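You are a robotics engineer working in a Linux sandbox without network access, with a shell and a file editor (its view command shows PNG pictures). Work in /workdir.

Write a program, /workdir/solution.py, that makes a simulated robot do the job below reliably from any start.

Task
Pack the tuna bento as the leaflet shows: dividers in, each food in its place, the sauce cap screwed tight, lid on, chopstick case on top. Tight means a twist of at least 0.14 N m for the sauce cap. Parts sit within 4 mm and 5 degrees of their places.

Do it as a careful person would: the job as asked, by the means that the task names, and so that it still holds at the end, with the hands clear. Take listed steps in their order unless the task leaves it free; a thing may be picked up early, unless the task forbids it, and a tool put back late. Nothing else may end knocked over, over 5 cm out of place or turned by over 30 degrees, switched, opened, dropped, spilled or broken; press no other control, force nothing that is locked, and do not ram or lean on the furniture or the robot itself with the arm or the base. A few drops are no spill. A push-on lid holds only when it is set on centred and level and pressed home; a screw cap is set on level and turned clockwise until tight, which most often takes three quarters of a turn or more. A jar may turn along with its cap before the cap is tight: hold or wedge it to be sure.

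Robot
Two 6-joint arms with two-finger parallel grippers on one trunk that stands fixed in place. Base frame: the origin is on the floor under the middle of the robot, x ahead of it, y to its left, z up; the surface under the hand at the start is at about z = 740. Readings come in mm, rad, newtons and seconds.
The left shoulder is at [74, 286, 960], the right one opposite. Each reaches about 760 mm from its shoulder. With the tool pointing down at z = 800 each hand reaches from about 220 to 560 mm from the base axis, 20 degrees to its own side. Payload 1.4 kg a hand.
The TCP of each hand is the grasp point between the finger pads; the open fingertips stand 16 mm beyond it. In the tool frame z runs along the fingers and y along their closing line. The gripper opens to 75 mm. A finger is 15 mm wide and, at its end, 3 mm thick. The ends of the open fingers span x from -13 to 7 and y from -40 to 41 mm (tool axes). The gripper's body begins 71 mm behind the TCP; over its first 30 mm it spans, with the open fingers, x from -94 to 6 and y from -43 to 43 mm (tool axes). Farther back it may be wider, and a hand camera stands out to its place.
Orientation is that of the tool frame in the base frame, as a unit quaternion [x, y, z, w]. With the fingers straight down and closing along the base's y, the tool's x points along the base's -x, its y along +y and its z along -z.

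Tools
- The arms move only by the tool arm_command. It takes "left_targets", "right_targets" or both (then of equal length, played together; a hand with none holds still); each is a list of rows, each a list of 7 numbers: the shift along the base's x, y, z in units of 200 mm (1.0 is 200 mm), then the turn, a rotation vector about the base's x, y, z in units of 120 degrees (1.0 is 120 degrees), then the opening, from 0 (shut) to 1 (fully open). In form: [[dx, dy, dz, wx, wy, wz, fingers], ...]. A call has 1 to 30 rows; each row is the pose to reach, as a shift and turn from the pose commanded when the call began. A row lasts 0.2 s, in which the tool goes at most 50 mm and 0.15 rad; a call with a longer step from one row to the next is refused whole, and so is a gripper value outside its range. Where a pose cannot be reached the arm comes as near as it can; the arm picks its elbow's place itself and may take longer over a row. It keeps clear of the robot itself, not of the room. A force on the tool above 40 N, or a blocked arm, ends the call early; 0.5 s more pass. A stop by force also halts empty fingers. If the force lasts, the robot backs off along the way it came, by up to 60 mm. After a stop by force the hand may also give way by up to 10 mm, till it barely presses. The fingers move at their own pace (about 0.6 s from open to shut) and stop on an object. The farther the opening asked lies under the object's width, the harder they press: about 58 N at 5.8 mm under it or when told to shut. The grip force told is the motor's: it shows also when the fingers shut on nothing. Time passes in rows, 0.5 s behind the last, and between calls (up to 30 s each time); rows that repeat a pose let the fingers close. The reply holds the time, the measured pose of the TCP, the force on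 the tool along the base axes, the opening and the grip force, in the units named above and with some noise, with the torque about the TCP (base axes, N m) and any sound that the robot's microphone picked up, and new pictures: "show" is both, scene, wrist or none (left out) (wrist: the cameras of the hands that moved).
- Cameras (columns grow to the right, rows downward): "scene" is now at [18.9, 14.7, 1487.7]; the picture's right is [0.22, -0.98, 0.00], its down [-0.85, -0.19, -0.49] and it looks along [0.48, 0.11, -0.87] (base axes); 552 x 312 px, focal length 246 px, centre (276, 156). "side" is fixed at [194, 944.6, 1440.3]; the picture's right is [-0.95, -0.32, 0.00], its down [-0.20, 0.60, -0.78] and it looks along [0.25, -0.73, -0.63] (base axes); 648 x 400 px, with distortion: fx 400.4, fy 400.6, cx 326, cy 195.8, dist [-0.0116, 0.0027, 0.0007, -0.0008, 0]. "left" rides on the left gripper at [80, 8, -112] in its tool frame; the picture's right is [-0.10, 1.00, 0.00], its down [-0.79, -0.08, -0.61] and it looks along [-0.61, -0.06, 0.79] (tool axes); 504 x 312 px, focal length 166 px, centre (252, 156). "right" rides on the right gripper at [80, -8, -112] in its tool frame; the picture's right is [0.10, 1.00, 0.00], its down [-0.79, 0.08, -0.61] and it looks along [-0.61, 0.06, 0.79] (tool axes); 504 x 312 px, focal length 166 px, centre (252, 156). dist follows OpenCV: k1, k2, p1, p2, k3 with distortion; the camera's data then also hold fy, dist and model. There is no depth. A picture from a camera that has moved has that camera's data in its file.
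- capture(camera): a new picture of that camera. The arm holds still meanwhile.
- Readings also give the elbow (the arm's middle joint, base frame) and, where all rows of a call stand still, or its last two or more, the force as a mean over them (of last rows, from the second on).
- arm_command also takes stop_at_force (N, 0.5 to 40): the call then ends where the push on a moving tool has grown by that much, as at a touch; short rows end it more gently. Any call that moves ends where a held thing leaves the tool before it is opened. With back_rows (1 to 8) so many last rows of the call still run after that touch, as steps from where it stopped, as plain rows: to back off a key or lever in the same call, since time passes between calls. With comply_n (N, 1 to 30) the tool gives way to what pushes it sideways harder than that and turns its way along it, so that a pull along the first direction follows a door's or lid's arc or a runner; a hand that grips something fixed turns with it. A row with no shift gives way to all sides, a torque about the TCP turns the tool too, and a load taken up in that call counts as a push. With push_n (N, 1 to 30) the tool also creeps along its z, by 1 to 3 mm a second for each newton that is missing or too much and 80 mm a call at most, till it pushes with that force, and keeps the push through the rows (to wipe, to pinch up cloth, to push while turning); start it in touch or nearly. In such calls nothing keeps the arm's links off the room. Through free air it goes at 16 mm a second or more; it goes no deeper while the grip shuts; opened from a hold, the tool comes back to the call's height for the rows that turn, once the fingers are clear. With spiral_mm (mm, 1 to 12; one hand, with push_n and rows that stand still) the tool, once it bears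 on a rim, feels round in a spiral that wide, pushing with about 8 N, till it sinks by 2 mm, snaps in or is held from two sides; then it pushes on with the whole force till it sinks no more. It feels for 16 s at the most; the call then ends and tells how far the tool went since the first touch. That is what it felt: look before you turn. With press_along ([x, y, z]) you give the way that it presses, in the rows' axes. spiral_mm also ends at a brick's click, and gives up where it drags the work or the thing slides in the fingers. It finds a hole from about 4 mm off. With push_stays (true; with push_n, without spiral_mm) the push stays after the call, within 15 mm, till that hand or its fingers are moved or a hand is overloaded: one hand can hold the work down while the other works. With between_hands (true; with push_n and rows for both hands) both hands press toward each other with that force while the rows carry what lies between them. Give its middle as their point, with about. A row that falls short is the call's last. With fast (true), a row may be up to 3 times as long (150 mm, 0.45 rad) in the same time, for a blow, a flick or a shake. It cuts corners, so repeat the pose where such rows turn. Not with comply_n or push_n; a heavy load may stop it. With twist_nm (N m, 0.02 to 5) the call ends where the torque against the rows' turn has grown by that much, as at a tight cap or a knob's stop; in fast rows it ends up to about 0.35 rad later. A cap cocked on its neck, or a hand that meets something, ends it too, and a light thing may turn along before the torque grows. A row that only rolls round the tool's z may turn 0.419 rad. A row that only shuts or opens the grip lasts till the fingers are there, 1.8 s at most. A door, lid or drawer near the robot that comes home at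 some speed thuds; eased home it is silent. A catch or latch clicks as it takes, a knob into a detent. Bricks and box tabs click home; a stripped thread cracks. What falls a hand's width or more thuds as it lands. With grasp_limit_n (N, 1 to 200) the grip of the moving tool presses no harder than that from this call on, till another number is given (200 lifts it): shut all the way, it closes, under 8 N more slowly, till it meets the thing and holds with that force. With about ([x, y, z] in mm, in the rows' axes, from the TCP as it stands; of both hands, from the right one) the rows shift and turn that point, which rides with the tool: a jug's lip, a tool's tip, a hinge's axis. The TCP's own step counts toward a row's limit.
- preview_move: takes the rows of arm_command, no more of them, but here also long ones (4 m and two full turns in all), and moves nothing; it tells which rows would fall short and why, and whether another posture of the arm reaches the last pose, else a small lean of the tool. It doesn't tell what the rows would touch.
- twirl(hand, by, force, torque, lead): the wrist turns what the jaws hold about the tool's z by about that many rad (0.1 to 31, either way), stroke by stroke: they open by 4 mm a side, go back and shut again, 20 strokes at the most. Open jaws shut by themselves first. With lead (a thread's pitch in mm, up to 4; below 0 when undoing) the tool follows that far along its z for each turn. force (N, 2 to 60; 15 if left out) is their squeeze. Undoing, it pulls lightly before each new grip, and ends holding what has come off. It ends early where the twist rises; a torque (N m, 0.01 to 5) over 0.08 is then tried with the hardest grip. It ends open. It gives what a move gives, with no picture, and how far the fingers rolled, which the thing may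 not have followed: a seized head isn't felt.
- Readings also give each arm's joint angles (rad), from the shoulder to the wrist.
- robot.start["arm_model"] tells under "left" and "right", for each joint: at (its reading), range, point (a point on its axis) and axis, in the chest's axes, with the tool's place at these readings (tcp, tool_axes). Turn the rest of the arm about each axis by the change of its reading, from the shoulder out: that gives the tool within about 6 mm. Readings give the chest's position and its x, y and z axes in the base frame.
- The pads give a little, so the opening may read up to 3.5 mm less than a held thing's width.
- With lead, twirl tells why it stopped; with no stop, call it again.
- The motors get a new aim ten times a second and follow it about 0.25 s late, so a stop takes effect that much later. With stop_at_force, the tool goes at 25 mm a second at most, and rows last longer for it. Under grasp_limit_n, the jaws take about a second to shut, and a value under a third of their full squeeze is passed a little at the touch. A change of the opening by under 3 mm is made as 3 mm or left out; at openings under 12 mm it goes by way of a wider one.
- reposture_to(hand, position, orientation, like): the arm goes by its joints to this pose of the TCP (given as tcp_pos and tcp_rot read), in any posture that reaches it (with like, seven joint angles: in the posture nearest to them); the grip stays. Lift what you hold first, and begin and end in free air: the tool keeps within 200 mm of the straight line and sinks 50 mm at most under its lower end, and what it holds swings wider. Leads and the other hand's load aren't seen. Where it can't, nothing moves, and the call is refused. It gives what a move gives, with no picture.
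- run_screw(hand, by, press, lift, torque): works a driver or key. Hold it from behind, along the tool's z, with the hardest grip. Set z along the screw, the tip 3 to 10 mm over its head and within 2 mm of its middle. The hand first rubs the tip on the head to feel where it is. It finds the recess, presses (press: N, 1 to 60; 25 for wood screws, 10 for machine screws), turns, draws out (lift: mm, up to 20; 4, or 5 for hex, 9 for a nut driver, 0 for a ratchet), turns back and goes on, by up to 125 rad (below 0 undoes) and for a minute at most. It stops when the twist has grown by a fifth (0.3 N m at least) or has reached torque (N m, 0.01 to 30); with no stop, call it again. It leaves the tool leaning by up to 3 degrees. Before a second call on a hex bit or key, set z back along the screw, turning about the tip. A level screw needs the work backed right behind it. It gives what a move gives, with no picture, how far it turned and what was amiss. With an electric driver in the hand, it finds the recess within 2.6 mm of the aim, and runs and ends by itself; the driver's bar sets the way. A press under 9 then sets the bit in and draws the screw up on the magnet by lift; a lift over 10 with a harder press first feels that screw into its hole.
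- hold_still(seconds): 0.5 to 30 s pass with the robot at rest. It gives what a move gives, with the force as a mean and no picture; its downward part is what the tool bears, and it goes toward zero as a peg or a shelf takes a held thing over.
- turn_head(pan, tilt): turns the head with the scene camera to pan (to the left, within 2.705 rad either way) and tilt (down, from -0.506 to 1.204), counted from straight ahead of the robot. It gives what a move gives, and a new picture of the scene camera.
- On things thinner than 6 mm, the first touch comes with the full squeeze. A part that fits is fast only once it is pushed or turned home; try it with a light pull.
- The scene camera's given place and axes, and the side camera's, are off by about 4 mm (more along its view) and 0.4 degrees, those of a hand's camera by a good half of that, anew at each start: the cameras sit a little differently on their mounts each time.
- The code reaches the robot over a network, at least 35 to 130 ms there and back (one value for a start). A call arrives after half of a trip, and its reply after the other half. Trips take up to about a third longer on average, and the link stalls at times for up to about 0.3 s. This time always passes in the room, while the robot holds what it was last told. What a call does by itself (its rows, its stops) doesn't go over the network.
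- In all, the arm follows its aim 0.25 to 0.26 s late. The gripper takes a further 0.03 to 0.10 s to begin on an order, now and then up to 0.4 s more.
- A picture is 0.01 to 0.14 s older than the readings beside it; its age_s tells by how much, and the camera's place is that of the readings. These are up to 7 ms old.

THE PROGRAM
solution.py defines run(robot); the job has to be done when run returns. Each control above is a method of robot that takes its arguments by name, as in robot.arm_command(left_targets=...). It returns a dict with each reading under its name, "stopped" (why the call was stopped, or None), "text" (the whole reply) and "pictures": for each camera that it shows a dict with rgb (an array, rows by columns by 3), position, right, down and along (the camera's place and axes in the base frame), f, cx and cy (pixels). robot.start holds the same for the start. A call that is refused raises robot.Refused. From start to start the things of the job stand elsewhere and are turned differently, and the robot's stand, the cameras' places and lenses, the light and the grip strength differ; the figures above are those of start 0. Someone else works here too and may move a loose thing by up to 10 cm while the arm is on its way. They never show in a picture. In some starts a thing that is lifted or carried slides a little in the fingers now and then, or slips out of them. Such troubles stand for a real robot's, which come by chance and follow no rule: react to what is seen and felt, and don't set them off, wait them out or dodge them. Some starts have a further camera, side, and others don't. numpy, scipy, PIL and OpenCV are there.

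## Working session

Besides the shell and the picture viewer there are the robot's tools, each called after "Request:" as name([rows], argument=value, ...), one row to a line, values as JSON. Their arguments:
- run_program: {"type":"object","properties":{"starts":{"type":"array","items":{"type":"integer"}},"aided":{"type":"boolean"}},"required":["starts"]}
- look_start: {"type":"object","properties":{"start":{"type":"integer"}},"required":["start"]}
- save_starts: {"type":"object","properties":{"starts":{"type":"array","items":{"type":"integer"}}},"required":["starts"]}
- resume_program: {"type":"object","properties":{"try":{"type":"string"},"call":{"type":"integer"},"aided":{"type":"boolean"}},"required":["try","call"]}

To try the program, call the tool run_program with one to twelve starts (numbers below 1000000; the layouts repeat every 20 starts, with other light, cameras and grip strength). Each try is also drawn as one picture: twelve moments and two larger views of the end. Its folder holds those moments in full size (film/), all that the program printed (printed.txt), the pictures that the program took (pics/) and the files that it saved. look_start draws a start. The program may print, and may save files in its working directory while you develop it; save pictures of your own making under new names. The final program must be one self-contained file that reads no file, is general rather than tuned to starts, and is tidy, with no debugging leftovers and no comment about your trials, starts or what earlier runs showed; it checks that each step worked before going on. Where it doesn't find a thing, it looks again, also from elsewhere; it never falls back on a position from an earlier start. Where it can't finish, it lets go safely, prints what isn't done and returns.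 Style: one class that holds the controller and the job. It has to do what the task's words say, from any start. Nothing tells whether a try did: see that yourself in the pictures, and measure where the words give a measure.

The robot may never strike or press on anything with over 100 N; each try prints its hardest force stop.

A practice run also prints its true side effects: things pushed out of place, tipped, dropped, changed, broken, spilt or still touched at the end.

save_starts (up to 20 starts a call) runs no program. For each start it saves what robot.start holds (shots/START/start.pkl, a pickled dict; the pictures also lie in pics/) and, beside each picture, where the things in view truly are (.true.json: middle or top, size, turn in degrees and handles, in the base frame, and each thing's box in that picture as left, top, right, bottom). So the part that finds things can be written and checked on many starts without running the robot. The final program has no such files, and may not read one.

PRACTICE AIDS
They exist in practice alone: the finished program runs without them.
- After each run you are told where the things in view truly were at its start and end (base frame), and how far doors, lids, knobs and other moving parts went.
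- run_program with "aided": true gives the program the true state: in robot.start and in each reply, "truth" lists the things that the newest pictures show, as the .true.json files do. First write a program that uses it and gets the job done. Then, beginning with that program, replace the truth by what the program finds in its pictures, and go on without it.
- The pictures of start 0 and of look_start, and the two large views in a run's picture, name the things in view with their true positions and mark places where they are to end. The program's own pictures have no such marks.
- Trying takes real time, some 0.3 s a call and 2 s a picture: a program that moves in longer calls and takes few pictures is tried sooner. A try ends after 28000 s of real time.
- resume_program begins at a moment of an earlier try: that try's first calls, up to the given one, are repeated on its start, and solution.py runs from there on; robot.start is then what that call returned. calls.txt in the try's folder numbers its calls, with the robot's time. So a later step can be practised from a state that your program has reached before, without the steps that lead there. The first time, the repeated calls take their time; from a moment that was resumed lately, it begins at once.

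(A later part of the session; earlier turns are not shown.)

```bash
cd /workdir && ls src exp && wc -l src/* && cat build.sh && cat src/00_head.py src/05_arm.py src/10_shapes.py
```

```text
exp:
data1.py
e1.py
e2.py
e3.py
e4.py
e5.py
e6.py
j1.py
j2.py
j3.py
k1.py
m1.py
s1.py

src:
00_head.py
05_arm.py
10_shapes.py
15_vision.py
16_room.py
17_match.py
18_grips.py
20_class.py
25_track.py
27_find.py
30_plan.py
35_hands.py
40_job.py
    75 src/00_head.py
   101 src/05_arm.py
   150 src/10_shapes.py
   217 src/15_vision.py
    55 src/16_room.py
    67 src/17_match.py
    81 src/18_grips.py
   162 src/20_class.py
   158 src/25_track.py
   240 src/27_find.py
   130 src/30_plan.py
   333 src/35_hands.py
   387 src/40_job.py
  2156 total
#!/bin/bash
# ./build.sh            -> final solution.py ; ./build.sh exp/NAME.py -> solution.py with dev harness
cd /workdir; cat src/[0-8]*.py > lib.py
if [ -z "$1" ]; then cat lib.py src/90_run.py > solution.py
elif [ "$1" != lib ]; then (echo "import os; os.environ['OMP_NUM_THREADS']=os.environ['OPENBLAS_NUM_THREADS']='1'"; cat lib.py harness.py "$1") > solution.py; fi
"""Packs the tuna bento as its leaflet shows.

The left arm assembles; the right arm hands it the things that lie beyond its reach.  The arms' readings
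are a few degrees off, so one Kalman filter estimates their errors together with the places of all things,
from the edges of known shapes in the hand cameras' pictures.  Lengths are in mm, angles in rad.
"""
from contextlib import suppress
from itertools import islice
from types import SimpleNamespace

import cv2
import numpy as np
from numpy.linalg import inv, norm
from scipy.spatial.transform import Rotation

DEG = np.pi / 180
TABLE_Z, BOARD_Z = 740.0, 750.0
BOARD_HALF = np.array([161.4, 441, 5])


# ---------------------------------------------------------------- rigid poses (4 x 4, any leading axes)

def shift(x=0.0, y=0.0, z=0.0):
    out = np.zeros(np.broadcast(x, y, z).shape + (4, 4)) + np.eye(4)
    out[..., 0, 3], out[..., 1, 3], out[..., 2, 3] = x, y, z
    return out


def turn(axis, angle):
    a, b = (axis + 1) % 3, (axis + 2) % 3
    out = np.zeros(np.shape(angle) + (4, 4)) + np.eye(4)
    out[..., a, a] = out[..., b, b] = np.cos(angle)
    out[..., b, a], out[..., a, b] = np.sin(angle), -np.sin(angle)
    return out


def twist(step):
    """The pose for a shift and a rotation vector."""
    step = np.array(step, float)
    out = shift(step[..., 0], step[..., 1], step[..., 2])
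    spin = Rotation.from_rotvec(step[..., 3:].reshape(-1, 3))
    out[..., :3, :3] = spin.as_matrix().reshape(step.shape[:-1] + (3, 3))
    return out


def untwist(pose):
    spin = Rotation.from_matrix(pose[..., :3, :3].reshape(-1, 3, 3)).as_rotvec()
    return np.concatenate([pose[..., :3, 3], spin.reshape(pose.shape[:-2] + (3,))], -1)


def carry(pose, points):
    return points @ np.swapaxes(pose[..., :3, :3], -1, -2) + pose[..., None, :3, 3]


def unit(vectors):
    return vectors / (norm(vectors, axis=-1, keepdims=True) + 1e-9)


def yaw_of(pose):
    return np.arctan2(pose[..., 1, 0] - pose[..., 0, 1], pose[..., 0, 0] + pose[..., 1, 1])


def tilt_of(pose):
    return np.arccos(np.clip(pose[..., 2, 2], -1, 1))


def wrap(angle, period=2 * np.pi):
    return (angle + period / 2) % period - period / 2


def grid(*axes):
    """All combinations of the axes' values, one flat array for each axis."""
    return [values.ravel() for values in np.meshgrid(*axes, indexing='ij')]


# ---------------------------------------------------------------- the arm

SIDE = {'left': 1, 'right': -1}
JOINT_LOW = np.array([-2.0, -1.3, 0.45, -1.47, -1.4, -1.99])
JOINT_HIGH = np.array([2.0, 1.9, 2.9, 1.49, 1.4, 1.99])
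JOINT_SINK = np.array([0, 5, 3.5, 0, 0, 0]) / 1e3
FLIP = np.diag([-1.0, 1, -1, 1])
CAMERA_MOUNT = {'left': twist([79.5, 8.0, -111.5, -0.4964, -0.5476, 1.6019]),
                'right': twist([79.5, -7.7, -112.0, -0.5334, -0.4840, 1.4158])}


def links(hand, q):
    """Poses of shoulder, elbow, pitch joint, wrist and tool."""
    q = np.moveaxis(np.asarray(q), -1, 0)
    shoulder = shift(60, 300 * SIDE[hand], 960) @ turn(2, q[0]) @ shift(20)
    elbow = shoulder @ turn(1, q[1]) @ shift(z=264)
    pitch = elbow @ turn(1, q[2] - np.pi / 2) @ shift(245, 0, 60)
    wrist = pitch @ turn(1, q[3] - np.pi / 2) @ shift(z=-74)
    tool = wrist @ turn(0, q[4]) @ turn(2, q[5]) @ FLIP @ shift(44, 0, 166.3)
    return shoulder, elbow, pitch, wrist, tool


def forward(hand, q):
    return links(hand, q)[-1]


def inverse(hand, tool):
    """Joint angles for a tool pose; one that is too far gives an elbow angle below its range."""
    wrist = shift(-60, -300 * SIDE[hand], -960) @ tool @ shift(-44, 0, -166.3) @ FLIP
    pan = np.arctan2(wrist[..., 1, 3], wrist[..., 0, 3])
    m = turn(2, -pan) @ wrist
    pitch = np.arctan2(m[..., 0, 2], m[..., 2, 2])
    out, up = m[..., 0, 3] - 20 + 74 * np.sin(pitch), m[..., 2, 3] + 74 * np.cos(pitch)
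    span, upper, fore = np.hypot(out, up), 264.0, np.hypot(245, 60)
    lift = np.arctan2(out, up) - np.arccos(np.clip((upper**2 + span**2 - fore**2) / (2 * upper * span), -1, 1))
    bend = np.arccos(np.clip((span**2 - upper**2 - fore**2) / (2 * upper * fore), -1, 1)) + np.arctan2(60, 245)
    return np.stack([pan, lift, bend, pitch + np.pi - lift - bend, -np.arcsin(np.clip(m[..., 1, 2], -1, 1)),
                     np.arctan2(m[..., 1, 0], m[..., 1, 1])], -1)


def joint_margin(q):
    return np.minimum(q - JOINT_LOW, JOINT_HIGH - q).min(-1)


def gravity_load(hand, q):
    """Torque of the arm's own weight on each joint, N m."""
    shoulder, elbow, pitch, _, tool = links(hand, q)
    base = inv(shoulder)
    elbow, pitch, gripper = base @ elbow, base @ pitch, base @ tool @ shift(-34, 0, -116)
    at_pitch = 0.0108 * (gripper - pitch)[..., 0, 3]
    at_elbow = at_pitch + 0.02 * (pitch - elbow)[..., 0, 3]
    none = 0 * at_pitch
    return np.stack([none, at_elbow + 0.032 * elbow[..., 0, 3], at_elbow, at_pitch,
                     -0.0108 * gripper[..., 1, 3], none], -1)


def friction_lag(hand, q):
    """How far each joint comes to rest behind its command."""
    return (np.array([6.5, 6, 7.5, 12.5, 13.5, 12.7]) + np.array([0, 2, 1.3, 0, 0, 0]) * abs(gravity_load(hand, q))) / 1e3


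# An arm's errors, six numbers each: joint offset, sag per N m, play, wander, camera mount, arm base.
ERROR_MEAN = DEG * np.array([[0] * 6, [0, 0.03, 0, 0.4, 0.05, 0], [0.16, 0.07, 0.04, 0.04, 0.09, 0.08],
                             [0] * 6, [0] * 6, [0] * 6]).ravel()
ERROR_SPREAD = np.r_[DEG * np.array([1.2, 1.8, 1.8, 2.8, 2.2, 2.5, 0, 0.08, 0.15, 0.3, 0.4, 0]),
                     DEG * np.array([0.05] * 6 + [0.1, 0.12, 0.14, 0.2, 0.2, 0.2]),
                     [1.6, 1.3, 2.0], [0.25 * DEG] * 3, [2.5, 2.5, 2.0], [0.35 * DEG] * 3]
WANDER = slice(18, 24)


def true_tool(hand, q, slack, errors):
    """The tool's pose at these readings; slack tells at which end of its play each joint stands."""
    offset, sag, play, wander, _, base = np.moveaxis(errors.reshape(errors.shape[:-1] + (6, 6)), -2, 0)
    load = gravity_load(hand, q)
    droop = sag * load + np.array([0, 0, 0, 0.08, 0.08, 0]) * DEG * np.tanh(load / 0.08)
    foot = shift(60, 300 * SIDE[hand], 900)
    return foot @ twist(base) @ inv(foot) @ forward(hand, q + offset + droop - play * slack + wander)


def true_mount(hand, errors):
    return CAMERA_MOUNT[hand] @ twist(errors[..., 24:30])


def finger_points(opening, step):
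    """Points on the edges of both fingers, in the tool's frame."""
    height = np.r_[np.arange(0, 48, step), 48, 60, 73, 87]
    front = np.interp(height, [0, 8, 16, 29, 43, 87], [-8, -11, -14, -22, -35, -78])
    rear = np.interp(height, [0, 8, 16], [4, 6, 7])
    thick = np.interp(height, [0, 12, 43, 87], [3, 3.7, 10, 21])
    half = opening / 2 + 0 * height
    lines = [(front, half), (front, half + 3), ((front + rear) / 2, half + thick), (rear, half + thick), (rear, half)]
    one = np.vstack([np.c_[x, y, 16 - height] for x, y in lines])
    return np.stack([one, one * [1, -1, 1]])


BODY_POINTS = np.vstack([np.c_[tuple(grid(np.linspace(-94, 6, 6), np.linspace(-46, 46, 5), [-71, -101]))],
                         np.c_[tuple(grid([-84, -44, -4], [-40, 0, 40], [-140, -180, -220]))],
                         np.c_[tuple(grid([30, 55, 75], [-22, 0, 22], [-104, -150]))],
                         [(x, y, z) for x, z in ((92, -105), (104, -120), (104, -150)) for y in (-22, 0, 22)]])


# ---------------------------------------------------------------- shapes

# Colour of each material as brightness, red over green and green over blue (see colour_features, times 100):
# means, spreads and the three correlations.
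COLOURS = {
    'board': (0, 3.4, 7.6, 16, 0.7, 0.9, -0.4, -0.3, 0.6),
    'table': (-24, 8.3, 10.1, 18, 1.3, 1.2, -0.6, -0.35, 0.7),
    'floor': (-115, 17, 9, 25, 4, 2, -0.3, -0.2, 0.8),
    'grey': (-45, 0, 0.5, 35, 1.3, 2, -0.2, -0.2, 0.6),
    'red': (-77, 52, 4, 28, 7, 1.2, -0.65, 0, 0.26),
    'black': (-130, 1.5, 6, 40, 2, 4, 0, -0.5, 0.4),
    'brown': (-115, 10, 6, 30, 4.5, 3, -0.7, -0.4, 0.3),
    'flesh': (-45, 28, -0.7, 22, 7, 1.3, -0.85, 0.4, -0.5),
    'fat': (15, 6, 3.3, 20, 1.8, 1.3, -0.5, -0.3, 0),
    'crust': (-75, 10, 11, 30, 2.8, 2.8, -0.7, -0.8, 0.7),
    'yellow': (-3, 5.5, 21, 26, 2.4, 3.5, -0.78, -0.2, 0.5),
    'white': (15, 0, 2, 22, 0.9, 1.5, -0.37, -0.59, -0.1),
    'green': (-41, -9.7, 19, 30, 4.6, 7, 0.3, -0.41, -0.9),
    'pink': (-10, 11, 0.7, 28, 2.1, 1.5, -0.57, -0.31, -0.16),
}
# Glossy materials mirror what is around them, and so may look like any of several others.
GLOSSY = {'lacquer': ('red', 'flesh', 'pink'), 'lacquer side': ('red', 'flesh', 'brown', 'floor', 'crust'),
          'black lacquer': ('black', 'grey'), 'rice': ('white', 'grey'),
          'glazed flesh': ('flesh', 'pink'), 'glazed fat': ('fat', 'white'),
          'seared': ('crust', 'brown', 'floor'), 'dark gloss': ('brown', 'floor'), 'glare': ('black', 'grey', 'white')}
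MATERIALS = list(COLOURS) + list(GLOSSY) + ['sauce', 'mirror', 'lining']


def solid(rings, place=np.eye(4), traced=None, posts=slice(None)):
    """Faces and edges of a stack of rounded rectangles.

    A ring is (half x, half y, corner radius, z, material up to the next ring).  traced names the rings
    whose edges are to be looked for, and posts the bands between them whose upright edges are; all, if left out.
    """
    angle = (np.arange(4)[:, None] + np.linspace(0, 1, 7)).ravel() * np.pi / 2
    corner = np.repeat([[1, 1], [-1, 1], [-1, -1], [1, -1]], 7, 0)
    rim = np.c_[np.cos(angle), np.sin(angle)]
    nodes = np.array([carry(place, np.c_[corner * [x - r, y - r] + r * rim, np.full(28, z)])
                      for x, y, r, z, _ in rings])
    after = np.roll(nodes, -1, 1)
    faces = np.stack([nodes[:-1], after[:-1], after[1:], nodes[1:]], 2).reshape(-1, 4, 3)
    index = np.arange(len(faces)).reshape(-1, 28)
    area = norm(np.cross(faces[:, 2] - faces[:, 0], faces[:, 3] - faces[:, 1]), axis=1) / 2
    pairs = [(nodes[k, j], after[k, j], index[k - 1, j], index[k, j])
             for k in traced or range(1, len(rings) - 1) for j in range(28)]
    for k, band in list(enumerate(index))[posts]:
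        wide = [j for j in range(28) if area[band[j]] > 1e-6]
        pairs += [(nodes[k, j], nodes[k + 1, j], band[before], band[j]) for before, j in zip(np.roll(wide, 1), wide)]
    pairs = [pair for pair in pairs if area[list(pair[2:])].min() > 1e-6]
    return SimpleNamespace(faces=faces, area=area, ends=np.array([pair[:2] for pair in pairs]).reshape(-1, 2, 3),
                           sides=np.array([pair[2:] for pair in pairs], int).reshape(-1, 2),
                           material=np.repeat([MATERIALS.index(ring[4]) for ring in rings[:-1]], 28))


def block(x, y, r, z, material, place=np.eye(4), bevel=0.0):
    """A block of one material about its middle, by its half sizes."""
    wall = [(x, y, r, -z, material), (x, y, r, z - bevel, material)]
    top = [(x - bevel, y - bevel, max(r - bevel, 0), z, material)] if bevel else []
    return solid([(0, 0, 0, -z, material)] + wall + top + [(0, 0, 0, z, material)], place)


def disc(*profile, **edges):
    return solid([(r, r, r, z, material) for r, z, material in profile], **edges)


def shape(solids, half, period, boxes=None, count=360, lined=False, panes=(), sharp=False):
    """A thing's looks and bulk.  period is the turn about z after which it looks the same (0: any turn);
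    boxes, as (middle, half sizes), stand for it where it hides or blocks something; panes block but don't hide.
    Behind the edges of a lined shape lies its own lining; those of a sharp one show mostly by contrast."""
    start = np.cumsum([0] + [len(part.faces) for part in solids])
    faces, area, material = (np.concatenate([getattr(part, key) for part in solids])
                             for key in ('faces', 'area', 'material'))
    normal = unit(np.cross(faces[:, 2] - faces[:, 0], faces[:, 3] - faces[:, 1]))
    pick = np.searchsorted(np.cumsum(area), (np.arange(count) + 0.5) / count * area.sum())
    u, v = (np.arange(count) * np.array([[0.7549], [0.5698]]) % 1)[..., None]
    a, b, c, d = np.moveaxis(faces[pick], 1, 0)
    near, far = norm(b - a, axis=1, keepdims=True), norm(c - d, axis=1, keepdims=True)
    v = v * (near + far) / (near + np.sqrt(near**2 + v * (far**2 - near**2)) + 1e-9)
    return SimpleNamespace(
        half=np.array(half, float), period=period, lined=lined, small=max(half) < 50, sharp=sharp or max(half) < 50,
        boxes=np.array(boxes or [((0, 0, 0), half)], float), panes=np.array(panes, float),
        normal=normal, middle=faces.mean(1), material=material, ends=np.concatenate([part.ends for part in solids]),
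        sides=np.concatenate([part.sides + first for part, first in zip(solids, start)]),
        points=(1 - v) * (a + u * (b - a)) + v * (d + u * (c - d)), face=pick, patch=area.sum() / count)


def frame_boxes(x, y, wall, low, high):
    z, half = (low + high) / 2, (high - low) / 2
    return ([((0, side * (y - wall / 2), z), (x, wall / 2, half)) for side in (-1, 1)]
            + [((side * (x - wall / 2), 0, z), (wall / 2, y, half)) for side in (-1, 1)])


def cup(material):
    return shape([disc((0, -13, material), (16.3, -13, material), (17.5, 13, material), (0, 13, material))],
                 (17.5, 17.5, 13), 0)


def divider(x, y=0, top='lacquer'):
    return solid([(0, 0, 0, -17, top), (x, 2.5, 0, -17, 'lacquer side'), (x, 2.5, 0, 17, top), (0, 0, 0, 17, top)],
                 shift(y=y), traced=[2])


def lid(z=0.0):
    """The lid alone or, at its height z over the box's middle, the closed box."""
    rings = [(118.6, 83.1, 0, -11), (118.6, 83.1, 0, -5), (123.5, 88, 0, -5), (123.5, 88, 0, -1), (113.7, 78.2, 0, -1)]
    frame = solid([ring + ('black lacquer',) for ring in rings], shift(z=z), traced=[2, 3], posts=slice(0))
    rails = [((0, y, z + 5), (44.5, 1.8, 6)) for y in (-14.7, 14.7)]
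    return shape([frame] + [block(x, y, 0, up, 'black lacquer', shift(*middle)) for middle, (x, y, up) in rails],
                 (123.5, 88, 27.5 if z else 11), np.pi, frame_boxes(123.5, 88, 10, -27.5 if z else -8, z - 1) + rails, 900,
                 panes=[((0, 0, z - 6), (118, 83, 5))], sharp=True)


def rice_ball():
    end = [(0, 0, 0, 24), (7, 6, 5, 24), (12, 11, 8, 22), (14.7, 13.7, 9.5, 18), (15.5, 14.5, 10, 12),
           (14.8, 13.8, 10, 5)]
    rings = [(x, y, r, -z) for x, y, r, z in end] + end[::-1]
    return shape([solid([ring + ('black' if k == 5 else 'rice',) for k, ring in enumerate(rings)],
                        turn(0, np.pi / 2))], (15.5, 24, 14.5), np.pi)


FLOOR_Z, LID_Z = -17.5, 32.5
SHAPES = {
    'box': shape([solid([(123.5, 88, 3, -27.5, 'black'), (123.5, 88, 3, 27.5, 'black'), (119.4, 83.6, 0, 27.5, 'red'),
                         (119.4, 83.6, 0, -17.5, 'lining'), (0, 0, 0, -17.5, 'lining')], traced=[2], posts=slice(0))],
                 (123.5, 88, 27.5), np.pi,
                 frame_boxes(123.5, 88, 4, -27.5, 27.5) + [((0, 0, -22.5), (123.5, 88, 5))], 900, True),
    'lid': lid(),
    'closed box': lid(LID_Z),
    'long divider': shape([divider(117.5)], (117.5, 2.5, 17), np.pi),
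    'short divider': shape([divider(82)], (82, 2.5, 17), np.pi),
    'rack': shape([divider(x, y, 'lacquer side') for x, y in ((117.5, 38), (82, 0), (82, -38))], (117.5, 40, 17),
                  2 * np.pi, count=900),
    'tuna': shape([solid([(0, 0, 0, -8, 'seared'), (11, 22, 2, -8, 'seared'), (11, 22, 2, 8, 'glazed fat'),
                          (7.5, 18.5, 0.5, 8, 'glazed flesh'), (0, 0, 0, 8, 'glazed flesh')])], (11, 22, 8), np.pi),
    'omelette': shape([block(13, 21, 5, 11, 'yellow', bevel=1.5)], (13, 21, 11), np.pi),
    'rice ball': rice_ball(),
    'roll': shape([disc((0, -12, 'black'), (16, -12, 'black'), (16, 12, 'white'), (5.5, 12, 'green'), (0, 12, 'green'))],
                  (16, 16, 12), 0),
    'bean cup': cup('green'),
    'ginger cup': cup('pink'),
    'pot': shape([disc((0, -14.5, 'mirror'), (17.8, -14.5, 'mirror'), (17.8, 5, 'mirror'), (15.8, 14.5, 'mirror'),
                       posts=slice(2)),
                  disc((15.8, 8, 'mirror'), (15.8, 14.5, 'sauce'), (0, 14.5, 'sauce'))], (18, 18, 14.5), 0),
    'closed pot': shape([disc((0, -16.8, 'mirror'), (17.8, -16.8, 'mirror'), (17.8, 7.2, 'yellow'), (19.4, 7.2, 'yellow'),
                              (19.4, 16.8, 'yellow'), (0, 16.8, 'yellow'), traced=[1, 3, 4])], (19.4, 19.4, 16.8), 0),
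    'cap': shape([block(19.4, 19.4, 19.4, 4.8, 'yellow')], (19.4, 19.4, 4.8), 0),
    'case': shape([block(100, 11, 2, 9, 'lacquer', bevel=1.5)], (100, 11, 9), np.pi, sharp=True),
}
```

```bash
cd /workdir && cat src/18_grips.py src/20_class.py src/25_track.py
```

```text
# ---------------------------------------------------------------- grips and places

HOVER = 55.0
FINE = np.array([1.0, 1.0, 1.5, 0.02, 0.02, 0.02])
PITCHES = np.array([-45, -35, -25, -16, -8, 0, 8, 16, 25, 33, 40, 45, 48]) * DEG
# Where things are taken if not across their middle: x, y, z, the hand's heading, width, depth of the tips, cost.
HANDLES = {
    'box': [(0, y, 20, heading, 4.6, 16, 0) for y in (-85.8, 85.8) for heading in (0, 180)]
    + [(x, y, 20, heading, 4.6, 16, 0.8) for x in (-121.5, 121.5) for y in (-25, 25) for heading in (90, 270)],
    'long divider': [(34, 0, 13, 180, 5, 16, 0), (-34, 0, 13, 0, 5, 16, 0)],
    'short divider': [(x, 0, 13, heading, 5, 16, 0.5 * ((x > 0) == (heading == 0)))
                      for x in (-24, 24) for heading in (0, 180)],
    'lid': [(0, 0, 5, heading, 33, 3.5, 0) for heading in (0, 180)]
    + [(0, y, 5, heading, 3.6, 3.5, 3) for y in (-14.7, 14.7) for heading in (0, 180)],
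    'case': [(x, 0, 0, heading, 22, depth, cost) for heading in (0, 180)
             for x, depth, cost in ((0, 4.5, 0), (0, -4.5, 1.2), (-60, 4.5, 0.8), (60, 4.5, 0.8),
                                    (-85, 4.5, 1.4), (85, 4.5, 1.4))],
    'closed pot': [(0, 0, 12, heading, 38.8, 3.5, 0) for heading in range(0, 360, 15)],
}
SQUEEZE = {'box': 58, 'long divider': 58, 'short divider': 58, 'lid': 30, 'case': 25, 'pot': 15, 'cap': 45,
           'closed pot': 30}
SOFT_SQUEEZE = 3.5
# The leaflet's places: x to the right and y to the back for someone who faces the gold fan, and the turn.
PLACES = {'long divider': [(0, 0, 0)], 'short divider': [(-40.2, 0, 90), (40.2, 0, 90)],
          'tuna': [(-24.5, 43, 0), (24.5, 43, 0), (0, 43, 0)], 'omelette': [(64, 43, 0), (98, 43, 0)],
          'rice ball': [(-99, 43, 0), (-63, 43, 0)], 'ginger cup': [(18.75, -43, 0)], 'bean cup': [(-18.75, -43, 0)],
          'roll': [(-99, -43, 0), (-63, -43, 0)], 'pot': [(81, -43, 0)], 'lid': [(0, 0, 0)], 'case': [(0, 0, 0)]}
# The left arm's joint angles at which it shows the pot to the right hand, and the twist that it gives the cap.
SHOWING, TIGHT = np.array([-0.35, 0.52, 1.7, 0.15, -0.55, 0]), 0.2


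def resting_frame(shape, pose):
    """The turn, in a thing's own frame, whose z is the axis that points most nearly up."""
    up = pose[2, :3]
    if abs(up[2]) > norm(up[:2]):
        return turn(1, np.pi * (up[2] < 0))
    heading = np.arctan2(up[1], up[0])
    return turn(2, np.round(heading / (np.pi / 2)) * np.pi / 2 if shape.period else heading) @ turn(1, np.pi / 2)


def levelled(shape, pose):
    """The pose set level on the side that is lowest, with the middle at z = 0, and the middle's height over that side."""
    rest = resting_frame(shape, pose)
    level = shift(*pose[:2, 3]) @ turn(2, yaw_of(pose @ rest)) @ inv(rest)
    return level, abs(level[2, :3]) @ shape.half if shape.period else shape.half[2 * int(abs(level[2, 2]) > 0.5)]


def handles(kind, pose):
    """Where a thing that lies like this can be taken: poses in its frame whose y is the closing line, and for
    each the width, the depth of the fingertips, the cost, and how far along and up the grip may be shifted."""
    shape = SHAPES[kind]
    rest = resting_frame(shape, pose) if shape.small else np.eye(4)
    half = abs(rest[:3, :3].T) @ shape.half if shape.period else np.roll(shape.half, int(abs(rest[2, 2]) < 0.5))
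    circular = not shape.period and abs(rest[2, 2]) > 0.5
    if kind in HANDLES and (shape.period or circular):
        rows = [row + (0, 0) for row in HANDLES[kind]]
    else:
        deepest = max(half[2] - 4.5, 3)
        rows = [(0, 0, 0, heading, 2 * half[int(heading % 180 == 0)], depth, 0.1 * (deepest - depth),
                 max(half[int(heading % 180 > 0)] - 9, 0) * (not circular), 0.3 * half[2])
                for heading in range(0, 360, 15 if circular else 90) for depth in {deepest, 3, 0.5}]
    x, y, z, heading, *figures = np.array(rows).T
    return rest @ shift(x, y, z) @ turn(2, heading * DEG), np.array(figures).T


def grip_poses(anchors, figures, draws):
    """The tool's poses for grips at these handles, the same once the pads have set the thing straight between
    them, and their costs.  A draw is pitch, skew, incline and the shares of the shifts along and up."""
    (_, depth, cost, along, rise), (pitch, skew, incline, *shares) = figures.T, draws.T
    along, rise = along * shares[0], rise * shares[1]
    anchors, hand = anchors @ shift(along, 0, rise), turn(1, pitch) @ FLIP @ shift(2.5, 0, depth - 16)
    return (anchors @ turn(2, skew) @ turn(0, incline) @ hand, anchors @ turn(0, incline / 2 * (rise > 0)) @ hand,
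            cost + 1.2 * abs(pitch) + 4 * abs(skew) + 4 * abs(incline) + 0.06 * abs(along) + 0.15 * rise)


def backed(tools, distance):
    """The tool's poses drawn upward by this distance, in the plane of its fingers."""
    way = unit([0, 0, 1] - tools[..., :3, 1] * tools[..., 2:3, 1]) * np.asarray(distance)[..., None]
    return shift(*np.moveaxis(way, -1, 0)) @ tools


# ---------------------------------------------------------------- the controller and the job

KINDS = (['box', 'lid', 'case', 'long divider'] + ['short divider'] * 2 + ['tuna'] * 3 + ['omelette'] * 2
         + ['rice ball'] * 2 + ['ginger cup', 'bean cup'] + ['roll'] * 2 + ['pot', 'cap'])
PARKED = {'left': np.array([1.25, -0.15, 1.5, 1.4, 0, 0]), 'right': np.array([-0.15, -0.4, 1.3, 1.4, 0, 0])}
JOINT_LEVER = np.array([400, 450, 450, 250, 180, 120])
JOINT_JOLT = np.array([2, 5, 5, 4, 2.5, 2.5]) / 1e3
JOINT_CHOICES = np.c_[tuple(grid(*[[0, 1]] * 6))][1:]


class BentoPacker:
    def __init__(self, robot):
        self.robot = robot
        self.rng = np.random.default_rng(0)
        self.arms = {hand: SimpleNamespace(q=None, goal=None, command=None, slack=np.zeros(6), errors=ERROR_MEAN.copy(),
                                           width=75.0, opening=75.0, margin=45, hold=0, sliding=None, lifted=None,
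                                           rows=np.arange(36) + 36 * k)
                     for k, hand in enumerate(SIDE)}
        self.things = [SimpleNamespace(number=k, kind=kind, shape=SHAPES[kind], pose=None, holder=None, origin=None,
                                       place=None, seated=False, doubtful=False, tumbled=False, ambiguous=False,
                                       heading=np.zeros(3), shunned=[], rows=np.arange(6) + 72 + 6 * k)
                       for k, kind in enumerate(KINDS)]
        self.box, self.lid, self.case, *self.dividers = self.things[:6]
        self.pot, self.cap = self.things[-2:]
        self.cov = np.diag(np.r_[ERROR_SPREAD, ERROR_SPREAD, np.zeros(6 * len(KINDS))]**2)
        self.gains, self.fixtures, self.floors, self.board, self.leaflet = {}, [], [], None, None
        self.front, self.examined, self.packed, self.tight, self.clicked = np.eye(4), None, [], False, False
        self.take_readings(robot.start)

    # ------------------------------------------------------------ moving the arms

    def take_readings(self, reply):
        for hand, arm in self.arms.items():
            angles, side = reply[hand + '_joint angles'], SIDE[hand]
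            tool = forward(hand, [-side * angles[0], angles[1], angles[3], angles[4],
                                  side * (angles[5] - np.pi / 2), side * angles[6]])
            tool[:3, 3] = reply[hand + '_tcp_pos']
            self.joints_moved(arm, inverse(hand, tool))
            arm.width = reply[hand + '_width']
        return reply

    def joints_moved(self, arm, q):
        """Follows the joints' play; the wandering part of the errors is forgotten with the way covered."""
        if arm.q is not None:
            moved = np.sign(q - arm.q) * np.maximum(abs(q - arm.q) - 0.0015, 0)
            arm.slack = np.clip(arm.slack + moved / 0.003, -1, 1)
            kept, rows = np.exp(-norm(moved) / 0.6 - 0.2 * np.minimum(abs(moved) / 0.01, 1)), arm.rows[WANDER]
            arm.errors[WANDER] *= kept
            self.cov[rows] *= kept[:, None]
            self.cov[:, rows] *= kept
            self.cov[rows, rows] += (1 - kept**2) * ERROR_SPREAD[WANDER]**2
        arm.q = q
        if arm.command is None:
            arm.goal = q

    def tool(self, hand):
        arm = self.arms[hand]
        return true_tool(hand, arm.q, arm.slack, arm.errors)

    def joints_for(self, hand, tools):
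        """The readings at which the tool truly has these poses, coming from where the arm is."""
        arm, q = self.arms[hand], inverse(hand, tools)
        for _ in range(3):
            slack = np.clip(arm.slack + (q - arm.q) / 0.006, -1, 1)
            q = inverse(hand, forward(hand, q) @ inv(true_tool(hand, q, slack, arm.errors)) @ tools)
        return q

    def regain_command(self, hand):
        """Rows count from the commanded pose, which is unknown at the start and after a stop: set it anew."""
        arm = self.arms[hand]
        q = np.clip(arm.q, JOINT_LOW, JOINT_HIGH)
        tool = forward(hand, q - JOINT_SINK)
        arm.command, arm.goal = q, q
        try:
            self.take_readings(self.robot.reposture_to(hand=hand, position=tool[:3, 3].tolist(),
                                                       orientation=Rotation.from_matrix(tool[:3, :3]).as_quat().tolist()))
        except self.robot.Refused:
            arm.command = arm.q + JOINT_SINK

    def play(self, hand, commands, opening=None, **options):
        """Runs the arm through these joint commands; returns the last reply, or None if it was stopped."""
        arm = self.arms[hand]
        if arm.command is None:
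            self.regain_command(hand)
        arm.opening = arm.opening if opening is None else float(np.clip(opening, 0, 75))
        dense = [arm.command]
        for q in commands:
            step = untwist(inv(forward(hand, dense[-1])) @ forward(hand, q))
            count = int(max(norm(step[:3]) / 44, norm(step[3:]) / 0.135, abs(q - dense[-1]).max() / 0.15)) + 1
            dense += list(np.linspace(dense[-1], q, count + 1)[1:])
        for first in range(1, len(dense), 30):
            start, tools = (forward(hand, q - JOINT_SINK) for q in (arm.command, dense[first:first + 30]))
            rows = np.c_[(tools - start)[:, :3, 3] / 200, untwist(tools @ inv(start))[:, 3:] / (120 * DEG),
                         np.full(len(tools), arm.opening / 75)]
            reply = self.take_readings(self.robot.arm_command(**{hand + '_targets': rows.tolist()}, **options))
            arm.command = dense[first + len(tools) - 1]
            self.clicked = self.clicked or 'click' in reply['text']
            if reply['stopped'] or 'push_n' in options or any('out of reach' in key for key in reply):
                for each in self.arms.values():
                    each.command, each.goal = None, each.q
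                reply = None
                break
        self.check_hold(hand)
        return reply

    def check_hold(self, hand):
        arm, thing = self.arms[hand], self.held(hand)
        if thing is not None and arm.width < arm.hold:
            pose = self.where(thing)
            self.assume(thing, shift(z=BOARD_Z + thing.shape.half[2] - pose[2, 3]) @ pose, np.eye(6))
            thing.doubtful = thing.tumbled = True
            thing.ambiguous = thing.kind == 'rice ball'
            raise RuntimeError(f'the {thing.kind} slipped out of the fingers')

    def follow(self, hand, path, opening=None, rest=2, **options):
        """Follows a path of readings, each joint led by as much as friction holds it back."""
        arm = self.arms[hand]
        if arm.command is None:
            self.regain_command(hand)
        path = np.vstack([arm.goal, path])
        lag = friction_lag(hand, path)
        lead, commands = np.clip((arm.command - arm.goal) / lag[0], -1, 1), []
        for k in range(1, len(path)):
            lead = np.clip(lead + (path[k] - path[k - 1]) / 0.004, -1, 1)
            commands.append(path[k] + lead * lag[k])
        arm.goal = path[-1]
        return self.play(hand, commands + commands[-1:] * rest, opening, **options)

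    def sweep(self, hand, way, pace):
        """A path by the joints through these angles, which slows down towards each of them."""
        path = [self.arms[hand].goal]
        for goal in way:
            start = path[-1]
            step = untwist(inv(forward(hand, start)) @ forward(hand, goal))
            count = max(norm(step[:3]) / 34, norm(step[3:]) / 0.11, abs(goal - start).max() / 0.11) / pace
            if count > 0.05:
                share = np.r_[np.linspace(0, 1 - 0.4 / max(count, 1), int(count) + 2)[1:], 1]
                path += list(start + share[:, None] * (goal - start))
        return path[1:] + path[-1:]

    def miss(self, hand, target):
        return untwist(inv(self.tool(hand)) @ target)

    def settle(self, hand, target, tolerance, tries=6):
        """Works the tool up to this pose against the joints' friction, moving as few joints as will do."""
        arm, tolerance = self.arms[hand], np.array(tolerance)
        for _ in range(tries):
            miss = self.miss(hand, target) / tolerance
            if arm.command is None or abs(miss).max() < 1:
                break
            slopes = (untwist(inv(forward(hand, arm.q)) @ forward(hand, arm.q + 1e-5 * np.eye(6))) / tolerance).T * 1e5
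            some = slopes * JOINT_CHOICES[:, None]
            ways = np.linalg.solve(np.swapaxes(some, 1, 2) @ some + 400 * np.eye(6), (miss @ some)[..., None])[..., 0]
            jolt = JOINT_CHOICES @ (norm(slopes, axis=0) * JOINT_JOLT)**2
            way = ways[np.argmin(((ways @ slopes.T - miss)**2).sum(1) + 0.4 * jolt)]
            sign = np.sign(way)
            lag = friction_lag(hand, arm.q)
            lead = np.clip(sign * (arm.command - arm.q) + np.maximum(0.002, 0.6 * abs(way)),
                           lag + arm.errors[12:18] * (1 - sign * arm.slack) + abs(way), 1.4 * lag + 0.012 + abs(way))
            self.play(hand, [np.where(sign, arm.q + sign * lead, arm.command)] * 3)
        arm.goal = arm.q

    # ------------------------------------------------------------ seeing

    def view_of(self, camera, picture):
        view = make_view(picture)
        if camera in self.arms:
            arm = self.arms[camera]
            self.joints_moved(arm, inverse(camera, view.pose @ inv(CAMERA_MOUNT[camera])))
            view.hand, view.q, view.slack = camera, arm.q, arm.slack
            mask_hand(view, arm.width)
        spots = np.c_[tuple(grid(np.linspace(-0.9, 0.9, 30), np.linspace(-0.95, 0.95, 70), [1]))] * BOARD_HALF
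        board = shift(470, 80, BOARD_Z - 5) if self.board is None else self.board
        pixels, seen = look_up(view, project(view, carry(inv(self.camera(view)) @ board, spots)))
        balance = board_balance(pixels[seen])
        if balance is not None:
            self.gains.setdefault(camera, []).append(balance)
        develop(view, picture['rgb'], np.median(self.gains.get(camera, [np.ones(3)])[-9:], 0))
        return view

    def picture(self, hand):
        """A view from the hand's camera, taken again if the arm had not yet come to rest."""
        for _ in range(3):
            before = self.arms[hand].q
            view = self.view_of(hand, self.robot.capture(camera=hand)['pictures'][hand])
            if abs(view.q - before).max() < 0.01:
                break
        return view

    def camera(self, view):
        if view.hand is None:
            return view.pose
        errors = self.arms[view.hand].errors
        return true_tool(view.hand, view.q, view.slack, errors) @ true_mount(view.hand, errors)

    def frame(self, holder):
        """A thing's pose is kept in the frame of what holds it: a hand, the box, or None for the room."""
        return np.eye(4) if holder is None else self.where(self.box) if holder == 'box' else self.tool(holder)

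    def where(self, thing):
        return self.frame(thing.holder) @ thing.pose

    def known(self, without=()):
        return [thing for thing in self.things if thing.pose is not None and thing not in without
                and (thing.holder != 'box' or self.box.pose is not None)]

    def blocks(self, frame=np.eye(4), without=()):
        """The boxes that stand for all known things but these, in this frame."""
        known = self.known(without)
        into = [shift(*-thing.shape.boxes[:, 0].T) @ inv(self.where(thing)) @ frame for thing in known]
        return (np.concatenate(into + [np.zeros((0, 4, 4))]),
                np.concatenate([thing.shape.boxes[:, 1] for thing in known] + [np.zeros((0, 3))]))

    def spread(self, thing, pose, sideways, up, tilt, yaw):
        """Covariance in a thing's own frame, from spreads along and about the room's axes."""
        yaw = yaw if thing.shape.period or tilt_of(pose) > 1 else 0
        axes = np.kron(np.eye(2), pose[:3, :3])
        return axes.T @ np.diag(np.square([sideways, sideways, up, tilt, tilt, yaw])) @ axes

    def assume(self, thing, pose, cov, holder=None):
        """Starts a thing's estimate afresh from its pose in the room."""
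        thing.pose, thing.holder = inv(self.frame(holder)) @ pose, holder
        self.cov[thing.rows], self.cov[:, thing.rows] = 0, 0
        self.cov[np.ix_(thing.rows, thing.rows)] = cov

    def loosen(self, thing, sideways, up=0.0, tilt=0.0, yaw=0.0):
        self.cov[np.ix_(thing.rows, thing.rows)] += self.spread(thing, self.where(thing), sideways, up, tilt, yaw)

    def expect(self, view, thing, change=np.zeros(84)):
        """The thing's pose in the camera's frame, and its slopes by the arms' errors, the box's pose and its own."""
        changes = change + np.vstack([np.zeros(84), 1e-5 * np.eye(84)])
        errors = {hand: arm.errors + changes[:, arm.rows] for hand, arm in self.arms.items()}
        camera = true_tool(view.hand, view.q, view.slack, errors[view.hand]) @ true_mount(view.hand, errors[view.hand])
        frame = np.eye(4)
        if thing.holder == 'box':
            frame = self.where(self.box) @ twist(changes[:, self.box.rows])
        elif thing.holder:
            arm = self.arms[thing.holder]
            frame = true_tool(thing.holder, arm.q, arm.slack, errors[thing.holder])
        poses = inv(camera) @ frame @ thing.pose @ twist(changes[:, 78:])
        return poses[0], untwist(inv(poses[0]) @ poses[1:]).T / 1e-5

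    def fuse(self, view, thing, seen, info):
        """Kalman update with a pose seen by a hand's camera.  Returns how unlikely it was, or None if it is refused."""
        rows = np.r_[:78, thing.rows]
        ray, (depth, tilt) = inv(seen)[:3, 3], (0.5, 0.15) if thing.holder == view.hand else (0.05, 0.04)
        noise = np.diag(np.square([0.15] * 3 + [tilt if thing.shape.small else 0.2 / thing.shape.half.max()] * 3))
        noise[:3, :3] += np.outer(ray, ray) * depth**2 * thing.shape.small
        change = np.zeros(len(self.cov))
        for _ in range(3):
            expected, slopes = self.expect(view, thing, change[rows])
            news = untwist(inv(expected) @ seen) + slopes @ change[rows]
            shared = self.cov[:, rows] @ slopes.T
            narrowing = np.eye(6) + info @ (1.01 * slopes @ shared[rows] + noise)
            trust = np.linalg.solve(narrowing, info)
            change = shared @ trust @ news
        if news @ trust @ news > 35:
            return None
        self.cov = self.cov - shared @ trust @ shared.T
        self.cov = (self.cov + self.cov.T) / 2
        for arm in self.arms.values():
            arm.errors = arm.errors + change[arm.rows]
        for other in self.things:
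            if other.pose is not None:
                other.pose = other.pose @ twist(change[other.rows])
        return news @ trust @ news + np.linalg.slogdet(narrowing)[1]

    def observe(self, view, thing):
        """Looks for the thing where it is expected and takes in what the view shows.

        Returns how well the view bears the estimate out, or 0 if the thing isn't there.
        """
        rows, shape = np.r_[:78, thing.rows], thing.shape
        pose, slopes = self.expect(view, thing)
        cov = slopes @ self.cov[np.ix_(rows, rows)] @ slopes.T
        blocks = self.blocks(self.camera(view), [thing])
        if thing.holder == view.hand and self.arms[view.hand].width > 18:
            view = SimpleNamespace(**{**vars(view), 'free': np.ones_like(view.free)})
        blur = np.sqrt(np.trace(cov[:3, :3]) + np.trace(cov[3:, 3:]) * shape.half.max()**2)
        start, _, share = search(view, shape, pose, cov, blocks, self.rng, int(np.clip(2 * np.log(blur), 0, 7)))
        if blur > 8:
            cov = cov * (8 / blur)**2 + np.diag(np.square([1.5] * 3 + [0.015] * 3))
        starts = [(start, (3, 2, 2) if shape.small or blur < 4 else (8, 5, 3, 2, 2))] + [(pose, (5, 3, 2, 2))] * shape.small
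        seen, info, found = max((fit_edges(view, shape, each, 4 * cov, blocks, reaches) for each, reaches in starts),
                                key=lambda fit: fit[2])
        self.stats = share, found, start, seen
        if found < (0.55 if share < 0.2 else 0.4 if shape.small else 0.3):
            return 0
        surprise = self.fuse(view, thing, seen, info)
        return 0 if surprise is None else found * np.exp(-surprise / 70)

    def choose(self, views, thing, ways):
        """Keeps that one of the ways (pose, covariance) for the thing which the views bear out best, if any."""
        def snapshot():
            return self.cov.copy(), [each.pose for each in self.things], [arm.errors for arm in self.arms.values()]

        def restore(cov, poses, errors):
            self.cov = cov.copy()
            for each, pose in zip(self.things, poses):
                each.pose = pose
            for arm, values in zip(self.arms.values(), errors):
                arm.errors = values

        trials = [(0, snapshot())]
        for pose, cov in ways:
            self.assume(thing, pose, cov, thing.holder)
            trials.append((sum(self.observe(view, thing) for view in views), snapshot()))
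            restore(*trials[0][1])
        merit, state = max(trials, key=lambda trial: trial[0])
        restore(*state)
        self.merits = [trial[0] for trial in trials]
        return merit > 0.3 * len(views)

    def shown(self, view, thing):
        """The share of the thing's outline that ought to show in the view."""
        camera = self.camera(view)
        points = carry(inv(camera) @ self.where(thing), corner_points(thing.shape) * [1, 1, 0] + [0, 0, thing.shape.half[2]])
        free = look_up(view, project(view, points))[1] & (points[:, 2] > 30)
        return np.mean(free & ~hidden(np.zeros(3), points, self.blocks(camera, [thing])))
```

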